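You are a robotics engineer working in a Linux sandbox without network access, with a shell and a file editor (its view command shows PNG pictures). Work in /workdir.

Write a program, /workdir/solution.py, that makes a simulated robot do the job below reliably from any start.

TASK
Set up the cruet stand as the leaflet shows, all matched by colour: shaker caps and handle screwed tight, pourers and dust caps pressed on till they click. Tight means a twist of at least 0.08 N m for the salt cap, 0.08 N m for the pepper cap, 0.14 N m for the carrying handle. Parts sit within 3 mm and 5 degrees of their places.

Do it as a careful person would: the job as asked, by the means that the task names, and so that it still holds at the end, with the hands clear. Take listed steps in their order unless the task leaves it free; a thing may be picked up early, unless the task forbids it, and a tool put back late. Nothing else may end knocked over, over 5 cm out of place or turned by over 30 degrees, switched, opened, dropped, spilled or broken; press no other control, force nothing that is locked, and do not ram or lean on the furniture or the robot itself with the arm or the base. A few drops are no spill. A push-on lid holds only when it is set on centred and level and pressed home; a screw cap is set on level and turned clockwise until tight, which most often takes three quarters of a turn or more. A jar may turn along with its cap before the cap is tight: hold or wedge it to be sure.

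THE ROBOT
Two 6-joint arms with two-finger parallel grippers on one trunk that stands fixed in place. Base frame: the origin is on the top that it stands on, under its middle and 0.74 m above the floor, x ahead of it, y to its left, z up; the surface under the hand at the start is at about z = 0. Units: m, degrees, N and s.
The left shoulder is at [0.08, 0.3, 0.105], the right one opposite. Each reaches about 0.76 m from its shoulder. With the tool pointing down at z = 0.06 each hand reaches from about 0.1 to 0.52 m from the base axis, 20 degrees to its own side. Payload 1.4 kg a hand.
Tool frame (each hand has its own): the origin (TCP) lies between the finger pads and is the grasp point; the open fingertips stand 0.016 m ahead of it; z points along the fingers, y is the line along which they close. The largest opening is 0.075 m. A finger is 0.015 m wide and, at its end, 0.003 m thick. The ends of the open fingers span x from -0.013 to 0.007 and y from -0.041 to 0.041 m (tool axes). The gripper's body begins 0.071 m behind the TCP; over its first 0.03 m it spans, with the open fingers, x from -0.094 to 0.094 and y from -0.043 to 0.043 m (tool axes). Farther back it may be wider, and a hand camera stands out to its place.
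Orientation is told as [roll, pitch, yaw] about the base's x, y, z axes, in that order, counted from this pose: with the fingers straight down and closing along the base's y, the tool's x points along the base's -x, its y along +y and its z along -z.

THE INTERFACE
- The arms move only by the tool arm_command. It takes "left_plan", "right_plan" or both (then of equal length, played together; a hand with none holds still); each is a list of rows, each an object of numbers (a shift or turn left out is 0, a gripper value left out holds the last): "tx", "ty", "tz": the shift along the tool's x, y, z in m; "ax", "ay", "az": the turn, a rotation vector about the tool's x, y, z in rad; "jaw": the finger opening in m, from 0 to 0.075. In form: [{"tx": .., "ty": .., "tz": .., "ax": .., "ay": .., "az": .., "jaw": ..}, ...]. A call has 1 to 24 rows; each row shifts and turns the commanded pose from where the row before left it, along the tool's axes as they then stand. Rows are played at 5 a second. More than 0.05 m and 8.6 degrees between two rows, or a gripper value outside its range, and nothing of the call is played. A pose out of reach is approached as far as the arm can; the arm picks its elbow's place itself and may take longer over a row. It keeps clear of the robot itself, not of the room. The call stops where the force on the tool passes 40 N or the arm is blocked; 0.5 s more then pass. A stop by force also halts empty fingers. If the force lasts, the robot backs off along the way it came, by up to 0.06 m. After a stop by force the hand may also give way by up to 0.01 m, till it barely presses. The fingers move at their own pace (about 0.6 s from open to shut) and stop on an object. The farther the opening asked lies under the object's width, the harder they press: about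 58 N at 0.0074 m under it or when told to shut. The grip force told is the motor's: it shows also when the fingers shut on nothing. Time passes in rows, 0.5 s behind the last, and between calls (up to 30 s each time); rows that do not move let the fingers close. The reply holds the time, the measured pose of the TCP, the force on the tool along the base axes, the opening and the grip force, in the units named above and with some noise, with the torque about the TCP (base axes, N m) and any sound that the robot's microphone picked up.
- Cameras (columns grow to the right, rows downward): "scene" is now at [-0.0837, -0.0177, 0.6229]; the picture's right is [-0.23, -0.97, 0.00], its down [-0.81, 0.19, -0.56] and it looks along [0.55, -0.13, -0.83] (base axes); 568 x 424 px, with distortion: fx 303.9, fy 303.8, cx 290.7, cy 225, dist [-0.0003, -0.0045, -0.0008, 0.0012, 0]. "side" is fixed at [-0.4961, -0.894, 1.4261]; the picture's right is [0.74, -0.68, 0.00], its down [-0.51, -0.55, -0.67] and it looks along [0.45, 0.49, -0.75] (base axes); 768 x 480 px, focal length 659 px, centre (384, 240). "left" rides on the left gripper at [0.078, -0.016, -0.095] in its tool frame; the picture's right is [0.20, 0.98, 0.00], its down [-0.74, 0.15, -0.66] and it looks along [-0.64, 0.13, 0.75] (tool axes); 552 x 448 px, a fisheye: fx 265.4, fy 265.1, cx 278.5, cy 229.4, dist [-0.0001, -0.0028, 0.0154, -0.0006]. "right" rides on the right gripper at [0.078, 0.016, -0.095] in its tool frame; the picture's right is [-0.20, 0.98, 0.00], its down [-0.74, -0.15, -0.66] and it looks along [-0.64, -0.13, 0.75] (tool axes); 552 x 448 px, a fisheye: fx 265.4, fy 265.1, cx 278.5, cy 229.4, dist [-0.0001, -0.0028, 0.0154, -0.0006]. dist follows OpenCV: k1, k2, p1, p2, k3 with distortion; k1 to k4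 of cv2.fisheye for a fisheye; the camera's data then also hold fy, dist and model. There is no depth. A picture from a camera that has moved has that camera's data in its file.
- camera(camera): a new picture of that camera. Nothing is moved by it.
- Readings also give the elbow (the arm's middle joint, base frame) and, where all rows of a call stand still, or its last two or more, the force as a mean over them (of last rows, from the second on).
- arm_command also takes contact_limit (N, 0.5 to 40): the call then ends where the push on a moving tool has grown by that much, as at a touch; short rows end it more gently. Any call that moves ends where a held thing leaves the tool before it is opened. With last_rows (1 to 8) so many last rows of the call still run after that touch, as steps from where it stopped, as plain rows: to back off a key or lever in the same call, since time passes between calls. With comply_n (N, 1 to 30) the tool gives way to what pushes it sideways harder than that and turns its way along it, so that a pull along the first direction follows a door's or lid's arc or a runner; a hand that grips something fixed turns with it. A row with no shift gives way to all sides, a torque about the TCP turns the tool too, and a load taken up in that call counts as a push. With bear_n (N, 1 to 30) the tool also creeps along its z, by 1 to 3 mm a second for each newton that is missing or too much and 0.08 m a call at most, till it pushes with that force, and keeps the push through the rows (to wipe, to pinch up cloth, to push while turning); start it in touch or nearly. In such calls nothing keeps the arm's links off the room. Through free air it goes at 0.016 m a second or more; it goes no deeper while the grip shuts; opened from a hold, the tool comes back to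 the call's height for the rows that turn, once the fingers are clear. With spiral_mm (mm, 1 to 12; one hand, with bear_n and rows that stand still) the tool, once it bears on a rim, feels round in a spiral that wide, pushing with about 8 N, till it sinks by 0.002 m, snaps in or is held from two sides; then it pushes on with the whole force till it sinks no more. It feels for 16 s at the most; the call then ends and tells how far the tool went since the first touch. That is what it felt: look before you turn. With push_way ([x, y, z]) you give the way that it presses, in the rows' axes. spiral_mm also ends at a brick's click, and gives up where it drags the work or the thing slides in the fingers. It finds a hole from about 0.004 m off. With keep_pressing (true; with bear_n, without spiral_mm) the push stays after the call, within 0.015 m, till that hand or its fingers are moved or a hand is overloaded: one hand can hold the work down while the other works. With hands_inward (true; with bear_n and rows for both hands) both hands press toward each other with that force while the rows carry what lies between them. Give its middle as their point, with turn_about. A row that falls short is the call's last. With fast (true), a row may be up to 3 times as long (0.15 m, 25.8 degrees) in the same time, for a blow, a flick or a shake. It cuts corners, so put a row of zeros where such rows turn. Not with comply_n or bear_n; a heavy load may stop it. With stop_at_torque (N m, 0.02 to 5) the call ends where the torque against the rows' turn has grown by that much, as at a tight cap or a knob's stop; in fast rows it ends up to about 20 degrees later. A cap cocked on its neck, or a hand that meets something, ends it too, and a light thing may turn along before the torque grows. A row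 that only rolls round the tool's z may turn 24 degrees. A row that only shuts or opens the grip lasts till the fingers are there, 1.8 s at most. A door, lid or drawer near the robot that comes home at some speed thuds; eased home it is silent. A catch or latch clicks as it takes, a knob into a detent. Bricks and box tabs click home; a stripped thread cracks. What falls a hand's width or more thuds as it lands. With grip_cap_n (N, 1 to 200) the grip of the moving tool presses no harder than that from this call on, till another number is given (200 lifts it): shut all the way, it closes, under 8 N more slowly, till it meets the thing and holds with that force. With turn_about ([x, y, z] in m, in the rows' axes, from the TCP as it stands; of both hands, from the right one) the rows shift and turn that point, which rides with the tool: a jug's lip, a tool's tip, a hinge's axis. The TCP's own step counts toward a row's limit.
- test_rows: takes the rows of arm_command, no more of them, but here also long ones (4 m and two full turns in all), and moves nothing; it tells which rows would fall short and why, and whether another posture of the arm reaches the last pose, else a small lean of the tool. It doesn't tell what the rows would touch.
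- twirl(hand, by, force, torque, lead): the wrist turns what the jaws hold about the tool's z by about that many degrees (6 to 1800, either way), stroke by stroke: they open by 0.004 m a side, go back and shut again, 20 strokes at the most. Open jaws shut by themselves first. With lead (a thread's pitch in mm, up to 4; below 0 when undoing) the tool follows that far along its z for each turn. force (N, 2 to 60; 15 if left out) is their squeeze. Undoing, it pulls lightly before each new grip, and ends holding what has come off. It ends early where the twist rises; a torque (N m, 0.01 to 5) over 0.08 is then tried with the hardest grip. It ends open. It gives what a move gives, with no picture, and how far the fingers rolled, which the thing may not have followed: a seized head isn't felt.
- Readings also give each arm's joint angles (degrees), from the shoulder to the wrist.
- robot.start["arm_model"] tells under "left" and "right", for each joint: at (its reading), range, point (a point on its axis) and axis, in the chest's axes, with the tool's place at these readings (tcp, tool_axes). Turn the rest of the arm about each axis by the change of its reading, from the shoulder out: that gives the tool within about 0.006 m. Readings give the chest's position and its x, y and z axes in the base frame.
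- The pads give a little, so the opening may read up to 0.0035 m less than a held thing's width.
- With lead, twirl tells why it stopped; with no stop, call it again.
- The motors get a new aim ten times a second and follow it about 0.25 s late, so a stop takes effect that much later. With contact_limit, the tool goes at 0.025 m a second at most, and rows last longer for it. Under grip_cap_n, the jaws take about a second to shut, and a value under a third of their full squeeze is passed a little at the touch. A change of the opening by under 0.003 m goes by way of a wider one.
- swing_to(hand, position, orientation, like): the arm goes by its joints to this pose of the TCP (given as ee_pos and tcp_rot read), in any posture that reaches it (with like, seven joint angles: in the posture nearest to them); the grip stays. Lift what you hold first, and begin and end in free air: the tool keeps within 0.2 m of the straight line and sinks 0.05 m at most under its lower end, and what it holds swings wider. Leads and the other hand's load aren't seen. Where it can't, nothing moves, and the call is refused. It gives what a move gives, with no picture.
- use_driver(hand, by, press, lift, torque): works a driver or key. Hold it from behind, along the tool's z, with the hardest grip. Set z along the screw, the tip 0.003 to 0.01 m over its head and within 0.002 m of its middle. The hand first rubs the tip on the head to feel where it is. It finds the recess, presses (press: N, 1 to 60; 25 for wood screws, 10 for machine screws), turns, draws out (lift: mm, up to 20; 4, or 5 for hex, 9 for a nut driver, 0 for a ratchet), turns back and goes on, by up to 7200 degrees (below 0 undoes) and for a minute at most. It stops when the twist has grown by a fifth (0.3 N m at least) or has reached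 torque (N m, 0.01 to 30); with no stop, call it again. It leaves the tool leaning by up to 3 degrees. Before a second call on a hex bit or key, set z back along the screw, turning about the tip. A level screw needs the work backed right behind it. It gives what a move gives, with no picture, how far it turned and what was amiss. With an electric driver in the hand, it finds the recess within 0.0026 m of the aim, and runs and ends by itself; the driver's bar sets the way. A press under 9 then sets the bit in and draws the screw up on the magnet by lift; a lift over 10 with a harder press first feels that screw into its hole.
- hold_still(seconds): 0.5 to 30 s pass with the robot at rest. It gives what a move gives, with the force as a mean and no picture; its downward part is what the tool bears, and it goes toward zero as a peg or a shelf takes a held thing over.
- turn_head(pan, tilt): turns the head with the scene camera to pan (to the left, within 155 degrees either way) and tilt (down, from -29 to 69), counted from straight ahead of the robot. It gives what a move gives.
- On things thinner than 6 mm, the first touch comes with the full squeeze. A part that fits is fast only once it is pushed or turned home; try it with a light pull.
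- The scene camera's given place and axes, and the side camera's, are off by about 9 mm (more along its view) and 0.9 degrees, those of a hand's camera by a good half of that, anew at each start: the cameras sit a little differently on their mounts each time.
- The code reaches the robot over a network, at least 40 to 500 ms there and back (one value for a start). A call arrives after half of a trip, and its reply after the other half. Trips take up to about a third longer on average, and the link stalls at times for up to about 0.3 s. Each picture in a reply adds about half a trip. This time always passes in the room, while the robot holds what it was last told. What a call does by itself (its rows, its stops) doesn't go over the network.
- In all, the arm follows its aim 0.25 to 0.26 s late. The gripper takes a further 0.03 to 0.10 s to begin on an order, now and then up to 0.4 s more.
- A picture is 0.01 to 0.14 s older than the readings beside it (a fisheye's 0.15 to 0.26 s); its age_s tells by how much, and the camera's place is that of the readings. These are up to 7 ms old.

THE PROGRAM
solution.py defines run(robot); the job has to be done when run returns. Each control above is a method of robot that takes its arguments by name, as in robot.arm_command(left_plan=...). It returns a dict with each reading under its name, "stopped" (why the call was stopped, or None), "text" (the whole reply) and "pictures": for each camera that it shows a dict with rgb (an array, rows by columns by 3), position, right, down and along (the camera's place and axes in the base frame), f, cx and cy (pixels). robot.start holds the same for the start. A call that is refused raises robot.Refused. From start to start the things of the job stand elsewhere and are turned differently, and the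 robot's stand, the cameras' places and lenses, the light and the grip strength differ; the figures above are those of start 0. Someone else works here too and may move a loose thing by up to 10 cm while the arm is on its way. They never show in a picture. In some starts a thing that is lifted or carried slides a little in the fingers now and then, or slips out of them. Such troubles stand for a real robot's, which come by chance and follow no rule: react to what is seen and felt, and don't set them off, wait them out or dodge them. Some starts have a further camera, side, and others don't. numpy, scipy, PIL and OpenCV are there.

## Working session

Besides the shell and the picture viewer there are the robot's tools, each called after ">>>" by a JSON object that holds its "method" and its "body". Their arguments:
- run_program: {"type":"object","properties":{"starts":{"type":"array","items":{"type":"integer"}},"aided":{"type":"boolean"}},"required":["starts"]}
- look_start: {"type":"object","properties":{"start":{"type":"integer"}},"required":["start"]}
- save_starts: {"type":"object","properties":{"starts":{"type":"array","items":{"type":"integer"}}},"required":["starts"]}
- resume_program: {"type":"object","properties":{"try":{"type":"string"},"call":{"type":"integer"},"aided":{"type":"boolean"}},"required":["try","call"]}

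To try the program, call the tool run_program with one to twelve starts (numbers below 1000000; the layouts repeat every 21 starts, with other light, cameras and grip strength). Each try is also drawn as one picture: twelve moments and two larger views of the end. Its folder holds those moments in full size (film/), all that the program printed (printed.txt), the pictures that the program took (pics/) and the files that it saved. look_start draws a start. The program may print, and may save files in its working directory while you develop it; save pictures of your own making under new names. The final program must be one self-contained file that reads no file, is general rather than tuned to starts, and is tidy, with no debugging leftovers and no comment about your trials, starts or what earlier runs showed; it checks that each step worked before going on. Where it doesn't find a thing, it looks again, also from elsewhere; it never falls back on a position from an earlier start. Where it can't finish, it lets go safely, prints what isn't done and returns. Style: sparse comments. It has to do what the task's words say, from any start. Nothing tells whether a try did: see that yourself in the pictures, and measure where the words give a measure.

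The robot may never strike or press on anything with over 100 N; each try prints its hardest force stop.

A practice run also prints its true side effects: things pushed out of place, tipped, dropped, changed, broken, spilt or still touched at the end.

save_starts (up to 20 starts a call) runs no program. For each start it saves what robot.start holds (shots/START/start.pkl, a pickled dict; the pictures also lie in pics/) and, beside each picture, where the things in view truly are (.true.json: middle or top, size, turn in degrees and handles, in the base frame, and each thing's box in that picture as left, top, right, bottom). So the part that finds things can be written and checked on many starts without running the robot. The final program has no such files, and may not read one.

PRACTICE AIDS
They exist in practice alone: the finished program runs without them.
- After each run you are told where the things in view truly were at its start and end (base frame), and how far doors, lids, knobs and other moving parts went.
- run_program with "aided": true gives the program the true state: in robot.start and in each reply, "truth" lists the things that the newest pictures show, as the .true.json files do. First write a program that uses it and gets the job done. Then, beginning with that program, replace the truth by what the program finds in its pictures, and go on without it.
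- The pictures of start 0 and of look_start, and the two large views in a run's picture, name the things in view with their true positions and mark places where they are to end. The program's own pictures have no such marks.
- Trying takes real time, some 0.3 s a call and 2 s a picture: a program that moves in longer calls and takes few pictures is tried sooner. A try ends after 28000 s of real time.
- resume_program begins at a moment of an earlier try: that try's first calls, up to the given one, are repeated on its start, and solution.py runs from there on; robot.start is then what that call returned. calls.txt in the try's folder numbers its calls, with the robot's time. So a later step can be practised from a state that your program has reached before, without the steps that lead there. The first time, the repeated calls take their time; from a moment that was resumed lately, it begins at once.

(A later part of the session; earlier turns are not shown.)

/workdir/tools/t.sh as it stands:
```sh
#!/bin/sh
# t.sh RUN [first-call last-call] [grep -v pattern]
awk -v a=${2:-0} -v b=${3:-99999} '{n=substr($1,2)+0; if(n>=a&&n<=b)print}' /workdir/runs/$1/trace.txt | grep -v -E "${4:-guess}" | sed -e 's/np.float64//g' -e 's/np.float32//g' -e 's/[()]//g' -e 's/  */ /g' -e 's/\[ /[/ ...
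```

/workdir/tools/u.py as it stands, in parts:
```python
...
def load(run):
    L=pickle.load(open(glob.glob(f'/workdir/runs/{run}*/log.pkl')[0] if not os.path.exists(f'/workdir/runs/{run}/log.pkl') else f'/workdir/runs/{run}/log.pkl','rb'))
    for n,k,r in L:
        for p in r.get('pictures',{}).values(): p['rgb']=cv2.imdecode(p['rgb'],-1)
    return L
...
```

```bash
cd /workdir; tools/t.sh 021_start117 975 1066 | grep -v "turn " | cut -c1-190; echo; tools/t.sh 021_start123 975 1099 | grep -v "turn " | cut -c1-190
```

```text
[984 2342s] sees carrying handle [0.53, 0.57, 0.78, 0.64, 0.67, 0.96] 
[984 2342s] stroke done False by 41.0 followed 40.2 total 1415.7 | est [0.1 -0 1.9] t0.0 y72.2 true [0 0 0] t0 y-4
[984 2342s] stroke right 80 105.0 90 
[988 2359s] sees carrying handle [0.55, 0.64, 0.8] 
[990 2364s] sees carrying handle [0.52, 0.62, 0.43] 
[990 2364s] reach miss [-5.1 8.5 3.1] 
[992 2368s] sees carrying handle [0.52, 0.62, 0.44] 
[992 2368s] reach miss [-1.9 5.2 1.5] 
[993 2372s] width 7.4 7.8 
[1001 2387s] sees carrying handle [0.69, 0.73, 0.67, 0.72, 0.78, 0.34] 
[1001 2387s] stroke done False by 90.1 followed 0.7 total 1416.4 | est [-0.1 0.4 2.3] t0.3 y71.6 true [0 0 0] t0 y-4
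[1001 2387s] stroke right 40 176.0 40 
[1005 2401s] sees carrying handle [0.54, 0.64, 0.91] 
[1007 2406s] sees carrying handle [0.52, 0.62, 0.89] 
[1007 2406s] reach miss [2.2 -1 5.1] 
[1009 2410s] sees carrying handle [0.52, 0.63, 0.91] 
[1009 2410s] reach miss [0.1 -0.6 0.3] 
[1010 2416s] width 14.4 6.0 
[1010 2416s] TROUBLE the carrying handle is not well between the fingers 
[1017 2431s] base 0.87 
[1017 2431s] handle [0.31, 0.3, 0.29, 0.26, 0.24] 
[1017 2431s] try carrying handle [412.5 27.7 138.7] t1 0.59 [0.6] 
[1017 2431s] try carrying handle [412.9 27.2 141.6] t2 0.34 [0.4] 
[1017 2431s] try carrying handle [504.9 228.3 20.1] t90 0.46 [0.5] 
[1017 2431s] try carrying handle [54 -144.6 3.9] t92 0.32 [0.4] 
[1017 2431s] try carrying handle [189 240.9 13.8] t92 0.35 [0.4] 
[1017 2431s] examined oct*0 vct*1 ssr*1 psr*1 opr*0 vpr*1 scp*1 pcp*1 odcp*0 vdcp*1 che:2 cpu280
[1017 2431s] visit carrying handle [412.1 27.8 139.6] 
[1020 2439s] handle [0.23, 0.22, 0.18, 0.18, 0.18] 
[1020 2439s] try carrying handle [412.7 25.2 136.5] t1 0.59 [0.6 0.6] 
[1020 2439s] try carrying handle [411.3 26.6 139.2] t1 0.46 [0.4 0.5] 
[1020 2439s] examined oct*0 vct*1 ssr*1 psr*1 opr*0 vpr*1 scp*1 pcp*1 odcp*0 vdcp*1 che*5 cpu282
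[1021 2443s] == carrying handle 
[1021 2443s] stroke right 80 105.0 90 
[1025 2454s] sees carrying handle [0.51, 0.62, 0.65] 
[1027 2459s] sees carrying handle [0.56, 0.54, 0.36] 
[1027 2459s] reach miss [-2 -1.9 3] 
[1029 2463s] sees carrying handle [0.56, 0.56, 0.38] 
[1029 2463s] reach miss [0 0 0.7] 
[1030 2466s] width 7.4 7.8 
[1038 2481s] sees carrying handle [0.69, 0.73, 0.79, 0.72, 0.76, 0.36] 
[1038 2481s] stroke done False by 89.1 followed -0.4 total 1415.9 | est [-0.4 0.3 0.8] t0.3 y87.8 true [0 0 0] t0 y-4
[1038 2481s] stroke right 50 176.0 40 
[1042 2497s] sees carrying handle [0.57, 0.67, 0.76] 
[1044 2502s] sees carrying handle [0.6, 0.7, 0.69] 
[1044 2502s] reach miss [3.9 -2.2 6.3] 
[1046 2506s] sees carrying handle [0.63, 0.7, 0.73] 
[1046 2506s] reach miss [-1.2 -0 -1] 
[1047 2513s] width 7.4 6.0 
[1061 2538s] sees carrying handle [0.56, 0.62, 0.78, 0.78, 0.67, 0.77] 
[1061 2538s] stroke done True by 16.0 followed 15.8 total 1431.8 | est [0.3 -0.2 0.1] t0.0 y71.9 true [0 0 0] t0 y-5
[1061 2538s] DONE | est [0.3 -0.2 0.1] t0.0 y71.9 true [0 0 0] t0 y-5
[1065 2549s] base 0.86 
[1065 2549s] examined oct*0 vct*1 ssr*1 psr*2 opr*0 vpr*1 scp*1 pcp*2 odcp*0 vdcp*1 che*0 cpu287

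[990 1964s] sees carrying handle [0.46, 0.53, 0.77, 0.65, 0.67, 0.97] 
[990 1964s] stroke done False by 38.9 followed 38.2 total 1405.2 | est [-0.1 -0.5 -0.3] t0.2 y77.0 true [0 0 0] t0 y-1
[990 1964s] stroke right 80 105.0 90 
[994 1978s] sees carrying handle [0.45, 0.6, 0.68] 
[996 1982s] sees carrying handle [0.44, 0.5, 0.37] 
[996 1982s] reach miss [0.2 8.6 2.2] 
[998 1985s] sees carrying handle [0.47, 0.55, 0.37] 
[998 1985s] reach miss [1.6 5.1 1.4] 
[999 1988s] width 7.3 7.8 
[1006 2000s] sees carrying handle [0.57, 0.68, 0.69, 0.64, 0.83, 0.32] 
[1006 2000s] stroke done False by 89.8 followed -1.8 total 1403.3 | est [-0.4 0.1 0.9] t0.2 y78.8 true [0 0 0] t0 y-1
[1006 2000s] stroke right 40 176.0 40 
[1011 2015s] sees carrying handle [0.46, 0.61, 0.96] 
[1013 2019s] sees carrying handle [0.44, 0.59, 0.91] 
[1013 2019s] reach miss [1.5 -1.8 3.2] 
[1015 2022s] sees carrying handle [0.51, 0.63, 0.9] 
[1015 2022s] reach miss [2.1 -0 3.3] 
[1016 2028s] width 11.0 6.0 
[1016 2028s] TROUBLE the carrying handle is not well between the fingers 
[1023 2041s] base 0.87 
[1023 2041s] handle [0.28, 0.25, 0.24, 0.24, 0.23] 
[1023 2041s] try carrying handle [402.1 10.3 138] t1 0.63 [0.7] 
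[1023 2041s] try carrying handle [402.8 10.8 139.7] t1 0.40 [0.4] 
[1023 2041s] try carrying handle [6.7 -107.4 4.3] t92 0.36 [0.4] 
[1023 2041s] examined oct*1 vct*1 ssr*1 psr*2 opr*1 vpr*1 scp*1 pcp*2 odcp*1 vdcp*1 che:1 cpu279
[1023 2041s] visit carrying handle [403.2 10.4 137.4] 
[1026 2047s] handle [0.23, 0.22, 0.17, 0.17, 0.16] 
[1026 2047s] try carrying handle [403.6 9.7 136.3] t1 0.57 [0.6 0.5] 
[1026 2047s] try carrying handle [396.4 11.4 140.4] t3 0.41 [0.5 0.3] 
[1026 2047s] examined oct*1 vct*1 ssr*1 psr*2 opr*1 vpr*1 scp*1 pcp*2 odcp*1 vdcp*1 che*4 cpu280
[1027 2050s] == carrying handle 
[1027 2050s] stroke right 80 105.0 90 
[1031 2060s] sees carrying handle [0.38, 0.58, 0.67] 
[1033 2064s] sees carrying handle [0.38, 0.48, 0.32] 
[1033 2064s] reach miss [0.3 -0.6 2.2] 
[1034 2066s] width 7.3 7.8 
[1041 2079s] sees carrying handle [0.62, 0.68, 0.77, 0.65, 0.69, 0.31] 
[1041 2079s] stroke done False by 88.6 followed 1.1 total 1404.4 | est [-0.3 0.1 0.3] t0.2 y75.2 true [0 0 0] t0 y-3
[1041 2079s] stroke right 40 176.0 40 
[1046 2094s] sees carrying handle [0.52, 0.61, 0.98] 
[1048 2098s] sees carrying handle [0.47, 0.6, 0.9] 
[1048 2098s] reach miss [2.9 -1.2 4.1] 
[1050 2101s] sees carrying handle [0.47, 0.63, 0.92] 
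[1050 2101s] reach miss [0.2 0 1.2] 
[1051 2107s] width 13.2 6.0 
[1051 2107s] TROUBLE the carrying handle is not well between the fingers 
[1058 2120s] base 0.87 
[1058 2120s] handle [0.3, 0.29, 0.27, 0.26, 0.25] 
[1058 2120s] try carrying handle [404.3 11.4 137.7] t2 0.63 [0.7] 
[1058 2120s] try carrying handle [400.2 11.3 139.8] t0 0.47 [0.5] 
[1058 2120s] try carrying handle [6.8 -108.1 4.2] t92 0.36 [0.4] 
[1058 2120s] try carrying handle [541.7 659.9 0.8] t94 0.29 [0.4] 
[1058 2120s] try carrying handle [501.5 206.2 19.5] t90 0.38 [0.4] 
[1058 2120s] examined oct*1 vct*1 ssr*1 psr*2 opr*1 vpr*1 scp*1 pcp*2 odcp*1 vdcp*1 che:1 cpu285
[1058 2120s] visit carrying handle [402.7 10.9 137.2] 
[1060 2125s] handle [0.24, 0.2, 0.19, 0.17, 0.17] 
[1060 2125s] try carrying handle [403.1 9.9 136.9] t1 0.57 [0.6 0.5] 
[1060 2125s] try carrying handle [402.7 11 138.7] t1 0.39 [0.4 0.3] 
[1060 2125s] examined oct*1 vct*1 ssr*1 psr*2 opr*1 vpr*1 scp*1 pcp*2 odcp*1 vdcp*1 che*2 cpu286
[1061 2128s] == carrying handle 
[1061 2128s] stroke right 80 105.0 90 
[1065 2138s] sees carrying handle [0.41, 0.58, 0.66] 
[1067 2142s] sees carrying handle [0.4, 0.52, 0.33] 
[1067 2142s] reach miss [0.3 0.5 1.5] 
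[1068 2144s] width 7.3 7.8 
[1075 2157s] sees carrying handle [0.69, 0.75, 0.82, 0.65, 0.71, 0.28] 
[1075 2157s] stroke done False by 90.1 followed -8.3 total 1396.2 | est [-0.8 0.4 0.4] t0.4 y88.8 true [0 0 0] t0 y-3
[1075 2157s] stroke right 40 176.0 40 
[1080 2172s] sees carrying handle [0.4, 0.69, 0.93] 
[1082 2175s] sees carrying handle [0.46, 0.62, 0.97] 
[1082 2175s] reach miss [-4.6 1.4 -8.4] 
[1084 2179s] sees carrying handle [0.44, 0.64, 0.92] 
[1084 2179s] reach miss [0.9 0.6 0.3] 
[1085 2185s] width 7.5 6.0 
[1094 2196s] sees carrying handle [0.62, 0.69, 1.0, 0.77, 0.7, 0.81] 
[1094 2196s] stroke done True by 9.4 followed 10.6 total 1406.8 | est [0.2 -0.1 0.6] t0.2 y78.2 true [0 0 0] t0 y-3
[1094 2196s] DONE | est [0.2 -0.1 0.6] t0.2 y78.2 true [0 0 0] t0 y-3
[1098 2206s] base 0.87 
[1098 2206s] examined oct*1 vct*1 ssr*1 psr*1 opr*1 vpr*1 scp*1 pcp*1 odcp*0 vdcp*1 che*1 cpu291
```

```bash
cd /workdir; tools/t.sh 021_start117 945 984 | cut -c1-190; echo; tools/t.sh 021_start124 700 775 "guess|try|sees" | cut -c1-190; cat tools/calls.py
```

```text
[948 2263s] sees carrying handle [0.7, 0.72, 0.82, 0.73, 0.75, 0.5] 
[948 2263s] stroke done False by 90.0 followed 40.4 total 1375.5 | est [-0.3 0.2 1.1] t0.2 y112.5 true [0 0 0] t0 y13
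[948 2263s] stroke left 50 176.0 40 
[952 2279s] sees carrying handle [0.53, 0.61, 0.84] 
[954 2283s] sees carrying handle [0.53, 0.64, 0.75] 
[954 2283s] reach miss [4 -1.9 3.3] 
[956 2287s] sees carrying handle [0.49, 0.62, 0.77] 
[956 2287s] reach miss [1.5 0.4 1.4] 
[957 2294s] TEXT stopped in row 1 left hand: the held thing left the tool; the commanded pose is now the measured one 
[957 2294s] width 7.4 6.0 
[959 2297s] turn 2 lag 1.2 M 0.2 w 7.4 | est [-0.4 0.2 1.2] t0.3 y111.5 true [0 0 0] t0 y30
[960 2299s] turn 4 lag 1.5 M 0.1 w 7.4 | est [-0.4 0.2 1.2] t0.3 y111.5 true [0 0 0] t0 y28
[961 2301s] turn 6 lag 1.3 M 0.2 w 7.4 | est [-0.4 0.2 1.2] t0.3 y111.5 true [0 0 0] t0 y26
[962 2303s] turn 8 lag 1.5 M 0.2 w 7.4 | est [-0.4 0.2 1.2] t0.3 y111.5 true [0 0 0] t0 y25
[963 2305s] turn 10 lag 1.2 M 0.1 w 7.4 | est [-0.4 0.2 1.2] t0.3 y111.5 true [0 0 0] t0 y22
[964 2307s] turn 12 lag 1.3 M 0.2 w 7.4 | est [-0.4 0.2 1.2] t0.3 y111.5 true [0 0 0] t0 y21
[965 2309s] turn 14 lag 1.1 M 0.2 w 7.4 | est [-0.4 0.2 1.2] t0.3 y111.5 true [0 0 0] t0 y19
[966 2311s] turn 16 lag 1.2 M 0.2 w 7.4 | est [-0.4 0.2 1.2] t0.3 y111.5 true [0 0 0] t0 y17
[967 2313s] turn 18 lag 1.4 M 0.2 w 7.4 | est [-0.4 0.2 1.2] t0.3 y111.5 true [0 0 0] t0 y16
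[968 2315s] turn 20 lag 1.5 M 0.3 w 7.4 | est [-0.4 0.2 1.2] t0.3 y111.5 true [0 0 0] t0 y14
[969 2317s] turn 22 lag 1.7 M 0.2 w 7.4 | est [-0.4 0.2 1.2] t0.3 y111.5 true [0 0 0] t0 y13
[970 2319s] turn 24 lag 1.9 M 0.3 w 7.4 | est [-0.4 0.2 1.2] t0.3 y111.5 true [0 0 0] t0 y12
[971 2321s] turn 26 lag 1.5 M 0.3 w 7.4 | est [-0.4 0.2 1.2] t0.3 y111.5 true [0 0 0] t0 y10
[972 2323s] turn 28 lag 1.4 M 0.3 w 7.4 | est [-0.4 0.2 1.2] t0.3 y111.5 true [0 0 0] t0 y8
[973 2324s] turn 30 lag 1.6 M 0.3 w 7.4 | est [-0.4 0.2 1.2] t0.3 y111.5 true [0 0 0] t0 y6
[974 2326s] turn 32 lag 1.7 M 0.3 w 7.4 | est [-0.4 0.2 1.2] t0.3 y111.5 true [0 0 0] t0 y4
[975 2328s] turn 34 lag 1.5 M 0.4 w 7.4 | est [-0.4 0.2 1.2] t0.3 y111.5 true [0 0 0] t0 y2
[976 2330s] turn 36 lag 1.1 M 0.4 w 7.4 | est [-0.4 0.2 1.2] t0.3 y111.5 true [0 0 0] t0 y0
[977 2332s] turn 38 lag 1.3 M 0.4 w 7.8 | est [-0.4 0.2 1.2] t0.3 y111.5 true [0 0 0] t0 y-2
[978 2334s] turn 40 lag 1.6 M 0.4 w 7.4 | est [-0.4 0.2 1.2] t0.3 y111.5 true [0 0 0] t0 y-4
[984 2342s] sees carrying handle [0.53, 0.57, 0.78, 0.64, 0.67, 0.96] 
[984 2342s] stroke done False by 41.0 followed 40.2 total 1415.7 | est [0.1 -0 1.9] t0.0 y72.2 true [0 0 0] t0 y-4
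[984 2342s] stroke right 80 105.0 90 

[704 1299s] released | est [0.1 -0.3 -0.8] t0.0 y20.7 true [0 0 -0] t0 y-76
[704 1299s] DONE | est [0.1 -0.3 -0.8] t0.0 y20.7 true [0 0 -0] t0 y-76
[704 1299s] == carrying handle 
[704 1299s] pick left 80 100.0 
[714 1319s] reach miss [4.8 -1.8 2.8] 
[716 1323s] reach miss [5 -0.4 1.6] 
[718 1326s] reach miss [2 -1.8 -0.1] 
[719 1328s] width 7.0 7.8 
[720 1331s] TEXT stopped in row 6 left hand: the arm was blocked; the commanded pose is now the measured one 
[721 1331s] hold changed [3 0.2 2.5] 1.9 
[721 1331s] TROUBLE the left arm finds no free way 
[723 1335s] TEXT stopped in row 6 left hand: the arm was blocked; the commanded pose is now the measured one 
[725 1335s] hold changed [0.4 0 -0.5] 1.5 
[728 1350s] hold changed [-0.3 0.2 0.3] 1.3 
[739 1372s] base 0.86 
[739 1372s] handle [0.67, 0.57, 0.26, 0.22, 0.22] 
[739 1372s] examined oct*0 vct*1 ssr*1 psr*1 opr*1 vpr*1 scp*1 pcp*1 odcp*1 vdcp*1 che:5 cpu192
[739 1372s] visit carrying handle [200.7 -348.9 113.2] 
[742 1381s] handle [0.47, 0.31, 0.23, 0.21, 0.2] 
[742 1381s] examined oct*0 vct*1 ssr*1 psr*1 opr*1 vpr*1 scp*1 pcp*1 odcp*1 vdcp*1 che*4 cpu193
[743 1384s] == carrying handle 
[743 1384s] pick left 80 85.0 
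[753 1406s] reach miss [6.8 -5.8 3] 
[755 1410s] reach miss [3.7 1.2 0.6] 
[757 1414s] reach miss [1.5 0.4 -0.1] 
[758 1417s] width 7.0 7.8 
[759 1419s] TEXT stopped in row 6 left hand: the arm was blocked; the commanded pose is now the measured one 
[760 1419s] hold changed [-0.1 0.7 0.3] 1.0 
[764 1432s] hold changed [0.1 -0.4 -2.1] 0.5 
[770 1444s] hold changed [0.1 -0.2 -0.3] 0.6 
[774 1454s] hold changed [-0.2 -0.1 0] 0.3 
"""calls.py RUN a b side [thing]: joints, forces, truth per call"""
from u import *
L=pickle.load(open(f'/workdir/runs/{sys.argv[1]}/log.pkl','rb')); side=sys.argv[4]; name=' '.join(sys.argv[5:])
for i in range(int(sys.argv[2]),int(sys.argv[3])+1):
    n,k,r=L[i]; t=[x for x in r.get('truth',[]) if x['name']==name]
    s=f"{i} {n} {k.get('camera','')}{len(k.get(side+'_plan',[])) or ''} "
    if side+'_ee_pos' in r: s+=f"{r['time_s']:.0f}s p{np.array(r[side+'_ee_pos'])*1000} q{np.array(r[side+'_joint angles'])[[0,1,3,4,5,6]]} F{r[side+'_wrist_force']} w{r[side+'_width']*1000:.1f} {r.get('stopped') or ''} {r.get('heard') or ''}"
    if t: s+=f" T{np.array(t[0]['centre'])*1000} t{t[0].get('tilt')}"
    print(' '.join(s.split()))
```

```bash
cd /workdir/tools; python3 calls.py 021_start124 708 730 left carrying handle | cut -c1-220; python3 calls.py 021_start124 752 762 left carrying handle | cut -c1-220; echo;  python3 calls.py 021_start106 199 208 left salt cap | cut -c1-220; python3 - <<'E'
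import pickle
L=pickle.load(open('/workdir/runs/021_start106/log.pkl','rb'))
for i in range(202,208):
    print(i,L[i][0],{k:(len(v) if isinstance(v,list) and k.endswith('plan') else v) for k,v in L[i][1].items()}); print('   ',[l for l in L[i][2]['text'].split('\n') if not l.startswith(('left_','right_','chest','head','truth','time'))])
E
```

```text
708 camera scene T[ 207. -352. 113.] t0
709 arm_command 1 1312s p[ 162.7 -233.5 301.8] q[ 74.7 8.2 96.9 -11.5 74.5 -3.9] F[0.6, 0.2, 4.2] w26.7 T[ 207. -352. 113.] t0
710 arm_command 8 1315s p[ 187.2 -314. 162.2] q[ 74.4 33.2 95. -34.4 73.9 -4.3] F[-1.5, 9.3, 0.4] w26.7 T[ 207. -352. 113.] t0
711 camera left T[ 207. -352. 113.] t0
712 swing_to 1316s p[ 188. -313.7 163.8] q[ 74.3 33.1 95. -34.5 74. -4.3] F[-0.6, 0.3, 0.0] w26.7 T[ 207. -352. 113.] t0
713 arm_command 10 1319s p[ 182.8 -354.2 161.7] q[ 75.8 41.4 82.6 -31.4 74.3 -4.4] F[-2.1, 11.7, 0.6] w26.7 T[ 207. -352. 113.] t0
714 camera left T[ 207. -352. 113.] t0
715 arm_command 9 1323s p[ 181.1 -354.8 161.9] q[ 75.9 41.5 82.6 -31.8 74.4 -4.4] F[-2.4, 11.3, -0.4] w26.7 T[ 207. -352. 113.] t0
716 camera left T[ 207. -352. 113.] t0
717 arm_command 9 1326s p[ 182.5 -355.8 158.6] q[ 76. 42. 82.3 -31.8 74.9 -4.4] F[-2.4, 11.0, 0.3] w26.7 T[ 207. -352. 113.] t0
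718 camera left T[ 207. -352. 113.] t0
719 arm_command 1 1328s p[ 181.7 -356.1 158.5] q[ 76. 42. 82.3 -31.7 74.8 -4.4] F[-2.5, 11.8, 0.4] w7.0 T[ 208. -352. 113.] t0
720 arm_command 6 1331s p[ 182.6 -354.8 159.7] q[ 75.9 41.4 80.1 -26. 74.7 -4.3] F[0.1, 0.9, -0.6] w7.0 stopped in row 6 (left hand): the arm was blocked; the commanded pose is now the measured one T[ 207. -350. 114.] t3
721 camera left T[ 207. -350. 114.] t3
722 swing_to 1332s p[ 182.6 -354.9 159.9] q[ 75.9 41.4 80.1 -26. 74.7 -4.4] F[0.2, 0.4, -1.0] w7.0 T[ 207. -350. 114.] t3
723 arm_command 6 1335s p[ 182. -353. 163.7] q[ 75.9 40.9 77.3 -19.7 74.6 -4.2] F[0.0, 0.4, -0.3] w7.0 stopped in row 6 (left hand): the arm was blocked; the commanded pose is now the measured one T[ 206. -347. 118.] t6
724 camera left T[ 206. -346. 117.] t6
725 camera scene T[ 206. -346. 117.] t6
726 swing_to 1348s p[ 181.9 -352.9 162.5] q[ 75.9 40.9 77.3 -19.6 74.7 -4.3] F[-0.1, 0.9, -1.9] w7.0 T[ 206. -346. 116.] t6
727 arm_command 6 1350s p[ 181.9 -354.1 170.3] q[ 78.5 39.7 81.4 -26.7 85.5 -2.5] F[3.9, -12.2, -1.4] w7.0 T[ 209. -349. 121.] t3
728 camera left T[ 209. -349. 121.] t3
729 arm_command 12 1354s p[ 180.9 -350.5 159.6] q[ 78.5 40. 85.8 -33.6 85.5 -2.4] F[0.2, 0.4, 3.9] w7.0 T[ 208. -347. 113.] t0
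730 arm_command 4 1356s p[ 181.2 -350.3 159.4] q[ 78.5 40. 85.8 -33.5 85.5 -2.3] F[-1.1, 0.9, 0.7] w7.0 T[ 208. -347. 113.] t0
752 arm_command 10 1406s p[ 186.6 -348.3 146.3] q[ 77.5 41.2 87.9 -37.7 83.6 -2.6] F[-2.0, 11.6, 0.3] w26.7 T[ 208. -347. 113.] t0
753 camera left T[ 208. -347. 113.] t0
754 arm_command 9 1410s p[ 179.7 -351.1 142.6] q[ 78.2 41.9 87.6 -38.1 83.8 -2.6] F[-1.2, 10.5, 1.2] w26.7 T[ 208. -347. 113.] t0
755 camera left T[ 208. -347. 113.] t0
756 arm_command 9 1414s p[ 180.7 -351. 140.1] q[ 78.2 42. 87.6 -38. 84.1 -2.6] F[-2.1, 10.9, 0.3] w26.7 T[ 208. -347. 113.] t0
757 camera left T[ 208. -347. 113.] t0
758 arm_command 1 1417s p[ 180.8 -351.5 140.4] q[ 78.2 42.1 87.3 -37.6 84.1 -2.5] F[-1.4, 10.9, 1.2] w7.0 T[ 208. -347. 113.] t0
759 arm_command 6 1419s p[ 181.9 -348.1 144.4] q[ 78. 40.6 86.1 -32.1 84.1 -2.5] F[0.1, 0.3, -0.6] w7.0 stopped in row 6 (left hand): the arm was blocked; the commanded pose is now the measured one T[ 207. -344. 116.] t3
760 camera left T[ 207. -344. 115.] t3
761 swing_to 1425s p[ 181.6 -348.2 143.5] q[ 78.1 40.6 86.1 -32. 84.1 -2.6] F[-0.4, -0.2, -1.4] w7.0 T[ 207. -343. 115.] t3
762 arm_command 24 1430s p[377.2 9. 222.5] q[ 45.8 -14. 138.3 -32.7 98.2 -0.8] F[0.0, -0.6, 2.9] w7.0 T[400. 10. 202.] t1

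199 arm_command 1 402s p[374.2 79.6 98.7] q[ 33. 27.3 75.5 78.4 70.6 -84. ] F[0.6, -1.1, 1.4] w48.4 T[367. 70. 89.] t0
200 arm_command 6 404s p[383.2 90.3 136.2] q[ 30.9 27.8 66.2 86.9 70.6 -86.2] F[-9.3, 3.3, -5.4] w48.4 T[367. 70. 89.] t0
201 camera left T[367. 70. 89.] t0
202 arm_command 1 406s p[383.2 90.5 136.3] q[ 30.9 27.7 66.2 86.9 70.6 -86.2] F[-5.2, 1.2, -3.2] w54.3 T[367. 70. 89.] t0
203 arm_command 24 412s p[361.3 64.6 138.1] q[ 39.9 28.3 65. 86.6 108.6 74.7] F[-5.1, 6.3, -4.1] w54.3 T[367. 70. 89.] t0
204 arm_command 3 414s p[366.8 62.1 138.3] q[ 40.4 28.3 65.1 86.5 110.6 82.3] F[-3.9, 6.1, -4.0] w54.3 T[367. 70. 89.] t0
205 swing_to 415s p[367.1 62. 138.3] q[ 40.4 28.2 65.1 86.5 110.7 82.6] F[-2.1, 1.5, -1.8] w54.3 T[367. 70. 89.] t0
206 arm_command 5 416s p[368.3 60.4 137.5] q[ 40.5 28.8 64.4 86.7 110.7 82.7] F[-5.5, 7.0, -3.9] w54.3 T[367. 70. 89.] t0
207 arm_command 7 419s p[375.1 55.4 270.5] q[ 40.7 16.9 53.1 86.6 111.2 82.5] F[-0.5, 2.2, -5.0] w54.3 T[367. 70. 89.] t0
208 arm_command 13 422s p[219.1 364.9 287.7] q[-19.7 -32.6 92.1 82.5 91.7 -3.6] F[0.9, -1.5, 3.9] w54.3 T[367. 70. 89.] t0
202 arm_command {'left_plan': 1, 'grip_cap_n': 200}
    ["left joints allow a turn about the tool's z of: [30.0, -10.0]"]
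203 arm_command {'left_plan': 24}
    ["left joints allow a turn about the tool's z of: [10.0, -40.0]"]
204 arm_command {'left_plan': 3}
    ["left joints allow a turn about the tool's z of: [10.0, -30.0]"]
205 swing_to {'hand': 'left', 'position': [0.36699683623096285, 0.061932437227725526, 0.13968823314272444], 'orientation': [2.435760462822145, -20.535426671840693, 41.49261529825016], 'like': [40.4, 28.3, 0.0, 65.1, 86.5, 110.6, 82.3]}
    []
206 arm_command {'left_plan': 5}
    ["left joints allow a turn about the tool's z of: [0.0, -30.0]"]
207 arm_command {'left_plan': 7}
    ["left joints allow a turn about the tool's z of: [10.0, -30.0]"]
```

```bash
cd /workdir/tools; cat snap.py; cat u.py | head -60; ./t.sh 021_start122 236 300 "guess|try" | cut -c1-190; ./t.sh 021_start125 20 62 "guess|try|sees" | cut -c1-190;  ./t.sh 021_start124 60 90 "guess|try" | cut -c1-190
```

```text
"""snap.py SRCDIR RUN: deterministic replay of a try with its own sources; saves the state before each look to /tmp/snap/RUN.pkl"""
import os; os.environ['OPENBLAS_NUM_THREADS']='1'
from u import *
src=''.join(open(f'/workdir/{sys.argv[1]}/{n}.py').read() for n in 'geo vision parts belief arm bench things plan find job dev'.split())
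open('/tmp/old.py','w').write(src); exec(compile(src,'/tmp/old.py','exec')); time.sleep=lambda s:None; cv2.setNumThreads(1)
os.makedirs('/tmp/snap',exist_ok=True)
for run in sys.argv[2:]:
    L=pickle.load(open(f'/workdir/runs/{run}/log.pkl','rb')); out=[]
    def un(r): return dict(r,pictures={c:dict(p,rgb=cv2.imdecode(p['rgb'],-1)) for c,p in r['pictures'].items()}) if 'pictures' in r else r
    class Rp:
        class Refused(Exception): pass
        start=un(L[0][2]); i=0; truth={t['name']:t for t in start.get('truth',[])}
        def __getattr__(s,name):
            def f(**k):
                s.i+=1; n,k0,r=L[s.i]
                assert n==name and k==k0,(s.i,n,name)
                if 'refused' in r: raise s.Refused(r['refused'])
                for t in r.get('truth',[]): s.truth[t['name']]=t
                return un(r)
            return f
    r=Rp(); job=Job(r); b=job.bench; M=b.belief.members; look=Bench.look
    ix=lambda m:None if m is None else M.index(m)
    def spy(*cameras,thing=None,guesses=(),**k):
        fr=sys._getframe(1); who=[]
        while fr and len(who)<4: who.append(fr.f_code.co_name); fr=fr.f_back
        e=dict(i=r.i,who=who,cov=b.belief.cov.copy(),cams=[ix(c) for c in cameras],thing=ix(thing),guesses=[(T,s,ix(c)) for T,s,c in guesses],
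               bodies={j:(m.local,ix(m.carrier)) for j,m in enumerate(M) if isinstance(m,Body)},arms=[(a.q,a.errors,a.width,ix(a.load),a.grip and dict(vars(a.grip))) for a in b.arms])
        S=look(b,*cameras,thing=thing,guesses=guesses,**k); e['truth']=dict(r.truth); out.append(e); return S
    b.look=spy
    try: job.work()
    except Exception as e: print(run,'ended',r.i,len(L),repr(e)[:200])
    pickle.dump(out,open(f'/tmp/snap/{run}.pkl','wb')); print(run,len(out),r.i,len(L),flush=True)
"""offline helpers on the current sources"""
import sys,pickle,glob,time,os
def use(*names):
    src=''.join(open(f'/workdir/src/{n}.py').read() for n in names)
    open('/tmp/cur.py','w').write(src); exec(compile(src,'/tmp/cur.py','exec'),sys._getframe(1).f_globals)
import numpy as np,cv2
np.set_printoptions(suppress=True,linewidth=220,precision=2)
def load(run):
    L=pickle.load(open(glob.glob(f'/workdir/runs/{run}*/log.pkl')[0] if not os.path.exists(f'/workdir/runs/{run}/log.pkl') else f'/workdir/runs/{run}/log.pkl','rb'))
    for n,k,r in L:
        for p in r.get('pictures',{}).values(): p['rgb']=cv2.imdecode(p['rgb'],-1)
    return L
def bright(rgb,g=.7): return (255*(np.asarray(rgb)[:,:,2::-1]/255.)**g).astype(np.uint8)
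def tile(ims,cols,size=None,name='out/m.png'):
    if size: ims=[cv2.resize(i,size,interpolation=cv2.INTER_AREA) for i in ims]
    ims=list(ims)
    while len(ims)%cols: ims.append(ims[0]*0)
    cv2.imwrite('/workdir/'+name,np.vstack([np.hstack(ims[i:i+cols]) for i in range(0,len(ims),cols)]))
def dots(im,uv,col,scale,r=.9):
    for p in uv:
        if np.all(np.abs(p)<5000): cv2.circle(im,(int((p[0]+.5)*scale*16-8),int((p[1]+.5)*scale*16-8)),int(r*16),col,-1,cv2.LINE_AA,4)
import json
def truths(n):
    T={}
    for m in (n,n+21,n-21):
        for f in glob.glob(f'/workdir/shots/{m}/pics/*.true.json'):
            j=json.load(open(f))
            for x in (j if isinstance(j,list) else j['things']): T.setdefault(x['name'],x)
    return T
class Still:
    def __init__(s,n): s.start=pickle.load(open(f'/workdir/shots/{n}/start.pkl','rb'))
[236 456s] sees salt cap [0.72, 0.94, 1.0] 
[236 456s] reach miss [0.4 1.6 1.8] 
[237 459s] width 34.3 35.0 
[238 461s] turn 30 lag 0.6 M 0.1 w 34.3 | est [-0.3 0.1 1.3] t0.4 y-158.2 true [0 0 2] t1 y-152
[239 464s] turn 60 lag 0.7 M 0.1 w 34.3 | est [-0.3 0.1 1.3] t0.4 y-158.2 true [1 0 1] t1 y179
[240 466s] turn 90 lag 0.7 M 0.1 w 34.3 | est [-0.3 0.1 1.3] t0.4 y-158.2 true [0 0 1] t0 y150
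[241 470s] turn 120 lag 1.2 M 0.2 w 34.2 | est [-0.3 0.1 1.3] t0.4 y-158.2 true [0 1 1] t0 y121
[242 472s] turn 150 lag 2.0 M 0.4 w 34.2 | est [-0.3 0.1 1.3] t0.4 y-158.2 true [0 1 1] t0 y115
[243 474s] turn 155 lag 1.8 M 0.3 w 34.0 | est [-0.3 0.1 1.3] t0.4 y-158.2 true [0 1 1] t0 y115
[247 478s] sees salt cap [0.47, 0.64, 1.0] 
[247 478s] stroke done True | est [-0.2 -0.1 0.5] t0.2 y45.7 true [0 0 -0] t0 y115
[247 478s] DONE | est [-0.2 -0.1 0.5] t0.2 y45.7 true [0 0 -0] t0 y115
[247 478s] == pepper cap 
[247 478s] pick left 20 8.0 
[251 484s] sees pepper cap [0.41, 0.7, 1.0, 0.69, 0.58, 0.72] 
[254 489s] sees pepper cap [0.44, 0.78, 1.0] 
[257 493s] POOR VIEW 0 0.00 
[257 493s] sees pepper cap [] 
[257 493s] TROUBLE the pepper cap is not seen where it should be 
[265 509s] base 0.92 
[265 509s] examined oct*1 vct*2 ssr*1 psr*1 opr*1 vpr*3 scp*0 pcp:2 odcp*2 vdcp*3 che*3 cpu50
[265 509s] visit pepper cap [166.8 -94.9 8.4] 
[267 516s] examined oct*1 vct*2 ssr*1 psr*1 opr*1 vpr*3 scp*1 pcp*1 odcp*2 vdcp*3 che*3 cpu51
[268 519s] == pepper cap 
[268 519s] pick left 20 6.0 
[274 533s] sees pepper cap [0.2, 0.79, 1.0, 0.53, 0.33, 0.4] 
[277 537s] sees pepper cap [0.46, 0.8, 1.0] 
[279 540s] POOR VIEW 0 0.00 
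[279 540s] sees pepper cap [] 
[279 540s] TROUBLE the pepper cap is not seen where it should be 
[287 556s] base 0.91 
[287 556s] examined oct*1 vct*2 ssr*1 psr*1 opr*1 vpr*2 scp*1 pcp:2 odcp*2 vdcp*2 che*3 cpu54
[287 556s] visit pepper cap [164.7 -95.7 7.4] 
[290 564s] examined oct*1 vct*2 ssr*1 psr*1 opr*1 vpr*3 scp*1 pcp*1 odcp*2 vdcp*2 che*3 cpu55
[291 567s] == pepper cap 
[291 567s] pick left 30 8.0 
[297 580s] sees pepper cap [0.54, 0.75, 1.0, 0.7, 0.81, 1.0] 
[21 50s] handle [0.78, 0.73, 0.52, 0.33, 0.32] 
[21 50s] examined oct*1 vct*1 ssr*1 psr*1 opr*1 vpr*2 scp:2 pcp:0 odcp:2 vdcp*1 che*7 cpu20
[21 50s] visit salt cap [221.7 171.5 19.8] 
[24 61s] examined oct*1 vct*1 ssr*1 psr*1 opr*1 vpr*2 scp*1 pcp:0 odcp:2 vdcp*1 che*6 cpu21
[24 61s] visit pepper cap [254.5 -122.9 19.5] 
[27 70s] examined oct*1 vct*1 ssr*1 psr*1 opr*2 vpr*2 scp*2 pcp:1 odcp:1 vdcp*1 che*6 cpu24
[27 70s] visit oil dust cap [294.7 357.8 21.6] 
[30 78s] examined oct*1 vct*1 ssr*1 psr*1 opr*1 vpr*2 scp*2 pcp:1 odcp*1 vdcp*1 che*6 cpu25
[30 78s] visit pepper cap [255.3 -120.8 18.9] 
[33 87s] examined oct*1 vct*2 ssr*1 psr*1 opr*2 vpr*2 scp*2 pcp:1 odcp*1 vdcp*1 che*6 cpu27
[33 87s] visit pepper cap [255.6 -120.6 18.7] 
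[35 94s] examined oct*1 vct*2 ssr*1 psr*1 opr*2 vpr*2 scp*2 pcp:2 odcp*1 vdcp*1 che*5 cpu28
[36 96s] == salt shaker 
[36 96s] TROUBLE the salt shaker cannot be grasped where it lies 
[40 110s] base 0.89 
[40 110s] examined oct*2 vct*1 ssr:1 psr*2 opr*1 vpr*1 scp*2 pcp:1 odcp*2 vdcp*1 che*5 cpu37
[40 110s] visit salt shaker [330.6 217.3 46] 
[42 116s] examined oct*1 vct*2 ssr:1 psr*2 opr*1 vpr*1 scp*2 pcp:2 odcp*3 vdcp*2 che*5 cpu38
[42 116s] visit pepper cap [255 -122 19.2] 
[45 124s] examined oct*1 vct*2 ssr:1 psr*1 opr*1 vpr*2 scp*2 pcp:1 odcp*3 vdcp*2 che*5 cpu40
[45 124s] visit salt shaker [330.7 217.1 45.8] 
[49 134s] examined oct*1 vct*2 ssr*1 psr*1 opr*1 vpr*2 scp*2 pcp:2 odcp*3 vdcp*2 che*5 cpu41
[49 134s] visit pepper cap [254.6 -122.1 19.3] 
[52 142s] examined oct*1 vct*2 ssr*1 psr*1 opr*1 vpr*2 scp*2 pcp:1 odcp*3 vdcp*2 che*5 cpu43
[52 142s] visit pepper cap [255.3 -121.5 19.3] 
[54 149s] examined oct*1 vct*2 ssr*1 psr*1 opr*1 vpr*2 scp*2 pcp*2 odcp*3 vdcp*2 che*4 cpu44
[55 152s] == salt shaker 
[55 152s] pick left 30 34.0 
[63 125s] sees pepper shaker [0.59, 0.61, 1.0, 0.59, 0.9, 1.0] 
[66 129s] sees pepper shaker [0.04, 0.08, 1.0] 
[66 129s] TROUBLE the pepper shaker is not seen where it should be 
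[73 141s] base 0.92 
[73 141s] examined oct*1 vct*1 ssr*1 psr:1 opr*2 vpr*1 scp*2 pcp*1 odcp*2 vdcp*2 che*3 cpu30
[73 141s] visit pepper shaker [254.1 -112.6 46.7] 
[77 148s] examined oct*1 vct*1 ssr*1 psr:0 opr*2 vpr*1 scp*2 pcp*1 odcp*2 vdcp*2 che*3 cpu31
[77 148s] visit pepper shaker [253 -111.8 46.7] 
[79 155s] examined oct*1 vct*1 ssr*1 psr*1 opr*2 vpr*1 scp*2 pcp*1 odcp*2 vdcp*2 che*3 cpu32
[80 158s] == pepper shaker 
[80 158s] pick right 20 34.0 
[84 165s] sees pepper shaker [0.49, 0.8, 1.0, 0.58, 0.98, 0.89] 
[87 169s] sees pepper shaker [0.44, 0.78, 1.0] 
[89 173s] sees pepper shaker [0.49, 0.84, 0.99] 
[89 173s] reach miss [0.6 3.7 1.2] 
[90 175s] width 37.5 38.0 
```

```bash
cd /workdir/tools; cat ov.py | head -30; ./t.sh 021_start125 10 56 "guess|sees" | grep -E "try pepper cap|examined" | awk '/examined/{print $1,$2,$11; next} {if($8>0.25||$9>0.25)print}' | cut -c1-150; python3 ov.py 021_start122 3 440 254 257 277 279 300 302
```

```text
"""ov.py RUN cols size idx[:name[:half]] ... -> overlays"""
from u import *
L=load(sys.argv[1]); cols,size=int(sys.argv[2]),int(sys.argv[3]); ims=[]
for a in sys.argv[4:]:
    a=a.split(':'); i=int(a[0])
    while L[i][0]!='camera': i-=1
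    n,k,r=L[i]; im=bright(r['pictures'][k['camera']]['rgb']); ov=r.get('overlay',[])
    c,h=np.array(im.shape[1::-1])/2,im.shape[1]/2
    if len(a)>1:
        m=[o for o in ov if a[1].replace('_',' ') in o[0]]
        if m: uv=m[0][1]; c=(uv.min(0)+uv.max(0))/2; h=float(a[2]) if len(a)>2 else max(np.ptp(uv,axis=0).max()*.7,30)
    s=size/2/h; M=np.array([[s,0,(.5-c[0]+h)*s-.5],[0,s,(.5-c[1]+h)*s-.5]]); im=cv2.warpAffine(im,M,(size,size),flags=cv2.INTER_CUBIC)
    for o in ov: dots(im,o[1]@M[:,:2].T+M[:,2],(0,255,255) if o[2]>.3 else (255,0,255),1,.8)
    if k['camera']!='scene': im=im[::-1,::-1].copy()
    cv2.putText(im,f"{i} {k['camera']}",(3,14),0,.5,(0,255,255),1); ims.append(im)
    print(i,' '.join(f"{o[0][:9]}:{o[2]:.2f}/{o[3]:.2f}" for o in ov))
tile(ims,cols)
[10 13s] try pepper cap [256.5 -113.4 19.9] t0 0.86 [0.9] 
[10 13s] try pepper cap [256.5 -113.2 19.9] t180 0.83 [0.9] 
[10 13s] try pepper cap [251.2 -111.2 29.2] t91 0.71 [0.9] 
[10 13s] try pepper cap [77.1 228 17.4] t90 0.36 [0.6] 
[10 13s] pcp:1
[12 22s] pcp:1
[14 30s] pcp:1
[17 38s] pcp:1
[19 45s] try pepper cap [253.2 -121.5 19.7] t0 0.89 [0.9 0.9] 
[19 45s] try pepper cap [253.1 -121.5 19.8] t0 0.88 [0.9 0.9] 
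[19 45s] try pepper cap [253.1 -121.5 19.8] t180 0.86 [0.9 0.9] 
[19 45s] try pepper cap [250.1 -128.6 28.8] t92 0.50 [0.4 0.8] 
[19 45s] try pepper cap [74.9 228 7.8] t0 0.16 [0.3] 
[19 45s] try pepper cap [74.8 229 7.8] t180 0.18 [0.3] 
[19 45s] pcp:1
[21 50s] try pepper cap [253.3 -120 19.7] t0 0.84 [0.9 0.8] 
[21 50s] try pepper cap [253.2 -120 19.8] t0 0.84 [0.8 0.8] 
[21 50s] try pepper cap [253.1 -120 19.7] t180 0.80 [0.8 0.8] 
[21 50s] try pepper cap [249.9 -127.9 28.9] t91 0.64 [0.7 0.8] 
[21 50s] try pepper cap [321.5 -202.3 19.8] t0 0.53 [0.2 0.6 0.7] 
[21 50s] try pepper cap [320.6 -202.3 19.8] t180 0.61 [0.5 0.7 0.7] 
[21 50s] try pepper cap [314.5 -210.7 29.3] t89 0.39 [0.1 0.2 0.7 0.6] 
[21 50s] pcp:0
[24 61s] pcp:0
[27 70s] try pepper cap [255.8 -121.4 19] t0 0.64 [0.9 0.8 0.4] 
[27 70s] try pepper cap [333.3 -64.2 46.4] t1 0.18 [-0 0.2 0.1 0.3] 
[27 70s] try pepper cap [333.2 -64 46.4] t179 0.23 [0.2 0.2 0.1 0.4] 
[27 70s] try pepper cap [336.1 -64.3 54.9] t30 0.09 [-0 0.2 0.1 0.2] 
[27 70s] try pepper cap [305.3 -52.3 26.9] t30 -0.00 [0.1 0.1 0.1] 
[27 70s] try pepper cap [180.5 -216.7 7.3] t0 -0.00 [-0 0 0 0] 
[27 70s] try pepper cap [331.9 -65.1 47.2] t1 0.18 [-0.1 0.2 0.1 0.3] 
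[27 70s] pcp:1
[30 78s] pcp:1
[33 87s] try pepper cap [255.6 -120.6 18.7] t0 0.48 [0.8 0.4 0.4] 
[33 87s] try pepper cap [336.3 -75.5 54.7] t30 0.13 [0 0.2 0.3] 
[33 87s] try pepper cap [466.6 -283.7 19.1] t0 0.06 [0.2 0.1] 
[33 87s] try pepper cap [337.4 -69 47.3] t1 0.14 [0.1 0 0.3] 
[33 87s] try pepper cap [452.6 -298.9 19.1] t180 0.15 [0.2 0.2] 
[33 87s] try pepper cap [337.2 -69.4 47.4] t179 0.23 [0 0.2 0.5] 
[33 87s] pcp:1
[35 94s] try pepper cap [255.3 -121.1 18.9] t0 0.50 [0.3 0.4 0.6] 
[35 94s] try pepper cap [348.6 -150.9 19.2] t0 -0.06 [0.1 -0.1 -0.2 0.1] 
[35 94s] try pepper cap [348.6 -150.9 19.2] t180 0.19 [0.1 0.2 0.1 0.4] 
[35 94s] try pepper cap [59.9 -212 7.2] t0 0.07 [0.2 0.2] 
[35 94s] pcp:2
[40 110s] try pepper cap [255.6 -121.2 19.1] t0 0.86 [0.9] 
[40 110s] try pepper cap [255.4 -121.2 19.1] t180 0.83 [0.9] 
[40 110s] try pepper cap [249.8 -118.9 28.4] t91 0.71 [0.9] 
[40 110s] try pepper cap [529.7 -594.7 16.4] t90 0.24 [0.5] 
[40 110s] pcp:1
[42 116s] pcp:2
[45 124s] try pepper cap [255.4 -121.3 19.2] t0 0.63 [0.9 0.8 0.4] 
[45 124s] try pepper cap [473 -284.9 19.1] t0 0.09 [0.1 0.1 0.2] 
[45 124s] try pepper cap [462.6 -280.2 19] t180 0.14 [0.2 0.2 0.3] 
[45 124s] try pepper cap [331.7 -71.8 47.4] t1 0.15 [0.2 -0 0.3] 
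[45 124s] try pepper cap [330.9 -70.7 47.5] t179 0.22 [0.2 0.1 0.4] 
[45 124s] try pepper cap [334.9 -71.9 56.3] t27 0.19 [0.2 0.1 0.3] 
[45 124s] pcp:1
[49 134s] pcp:2
[52 142s] try pepper cap [255.4 -121.5 19.3] t0 0.61 [0.9 0.8 0.4 0.8 0.4] 
[52 142s] try pepper cap [334.1 -72.9 56.6] t27 0.18 [0.2 0.1 0.3 0.1 0.3] 
[52 142s] try pepper cap [337.5 -70.8 47.7] t1 0.14 [0.1 0 0.1 0.1 0.3] 
[52 142s] try pepper cap [253.8 -113.3 19.2] t0 0.16 [0.4 0.4 -0 0.6 0] 
[52 142s] try pepper cap [338.7 -70.5 47.1] t179 0.21 [0.1 0.1 0.2 0.2 0.5] 
[52 142s] try pepper cap [253.8 -113.4 19.2] t180 0.34 [0.4 0.5 0.2 0.8 0.3] 
[52 142s] pcp:1
[54 149s] try pepper cap [255.4 -121.8 19.2] t0 0.60 [0.8 0.4 0.8 0.4 0.7] 
[54 149s] try pepper cap [357.3 -64.3 54.8] t30 -0.02 [0 0 0.1 0.1 0] 
[54 149s] try pepper cap [58.3 -215.9 7.2] t0 0.12 [0.2] 
[54 149s] try pepper cap [61.4 -258.8 7.1] t0 -0.03 [0.1] 
[54 149s] try pepper cap [364.8 -55.5 47.2] t0 0.19 [0.2 0.3 0.2 0.2 -0] 
[54 149s] pcp*2
254 board:0.58/0.00 pepper ca:0.44/0.78 vinegar d:0.74/0.99 carrying :0.67/0.77
257 
277 board:0.61/0.00 pepper ca:0.46/0.80 vinegar d:0.85/1.00
279 
297 board:0.77/0.00 base:0.87/0.00 pepper sh:0.64/0.91 pepper ca:0.70/0.81 carrying :0.70/0.67
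301 board:0.43/0.00 pepper ca:0.62/0.80 vinegar d:0.85/1.00 carrying :0.59/0.67
```

View /workdir/out/m.png

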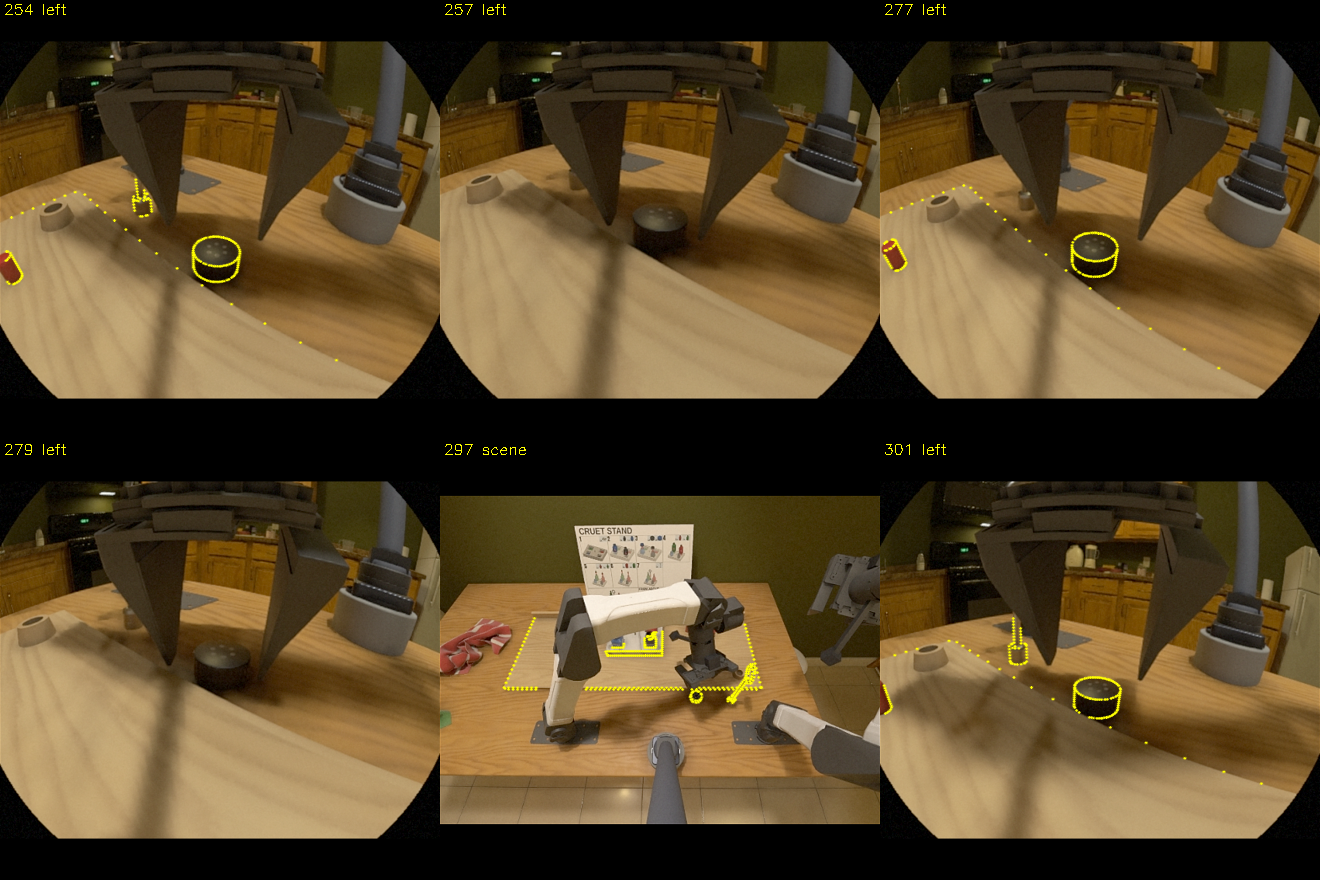

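```bash
cd /workdir/tools; python3 ov.py 021_start125 4 300 21:pepper_cap:50 27:pepper_cap:50 30:pepper_cap:50 33:pepper_cap:50 35:pepper_cap:50 45:pepper_cap:50 52:pepper_cap:50 54:pepper_cap:50; (python3 snap.py old/src_021 021_start122 021_start125 021_start117 021_start124 021_start105 > /tmp/s1.txt 2>&1 &); (python3 snap.py old/src_021 021_start106 021_start123 021_start107 021_start115 021_start120 > /tmp/s2.txt 2>&1 &)
```

```text
21 board:0.66/0.00 pepper sh:0.51/0.77 salt cap:0.72/0.99 pepper ca:0.78/0.99 vinegar p:0.48/0.76 vinegar d:0.77/0.99 carrying :0.59/0.80
27 board:0.60/0.00 base:0.61/1.00 salt shak:0.69/0.80 pepper sh:0.32/0.62 salt cap:0.64/0.95 pepper ca:0.40/0.95 vinegar c:0.73/0.90 vinegar p:0.58/0.86 oil dust :0.70/0.98 vinegar d:0.76/0.98
30 board:0.53/0.00 salt shak:0.54/0.60 oil cruet:0.73/0.75 oil poure:0.64/0.90 oil dust :0.50/1.00
33 board:0.52/0.00 base:0.67/1.00 pepper sh:0.46/0.76 salt cap:0.66/0.96 pepper ca:0.53/0.87 vinegar c:0.67/0.94 vinegar p:0.61/0.90 vinegar d:0.68/0.99
35 board:0.51/0.00 base:0.76/0.90 pepper sh:0.50/0.80 pepper ca:0.62/1.00 vinegar c:0.66/0.88
45 board:0.59/0.00 base:0.65/1.00 pepper sh:0.41/0.85 salt cap:0.67/0.97 pepper ca:0.45/0.89 vinegar c:0.72/0.95 vinegar p:0.64/0.88 vinegar d:0.72/0.99
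52 board:0.26/0.00 base:0.65/0.99 pepper sh:0.48/0.76 salt cap:0.63/0.96 pepper ca:0.51/0.91 oil cruet:0.69/0.94 vinegar c:0.66/0.91 oil poure:0.55/0.64 vinegar p:0.60/0.89 vinegar d:0.72/0.99
54 board:0.21/0.00 base:0.72/0.67 pepper sh:0.37/0.84 pepper ca:0.65/0.99 vinegar d:0.68/0.96
```

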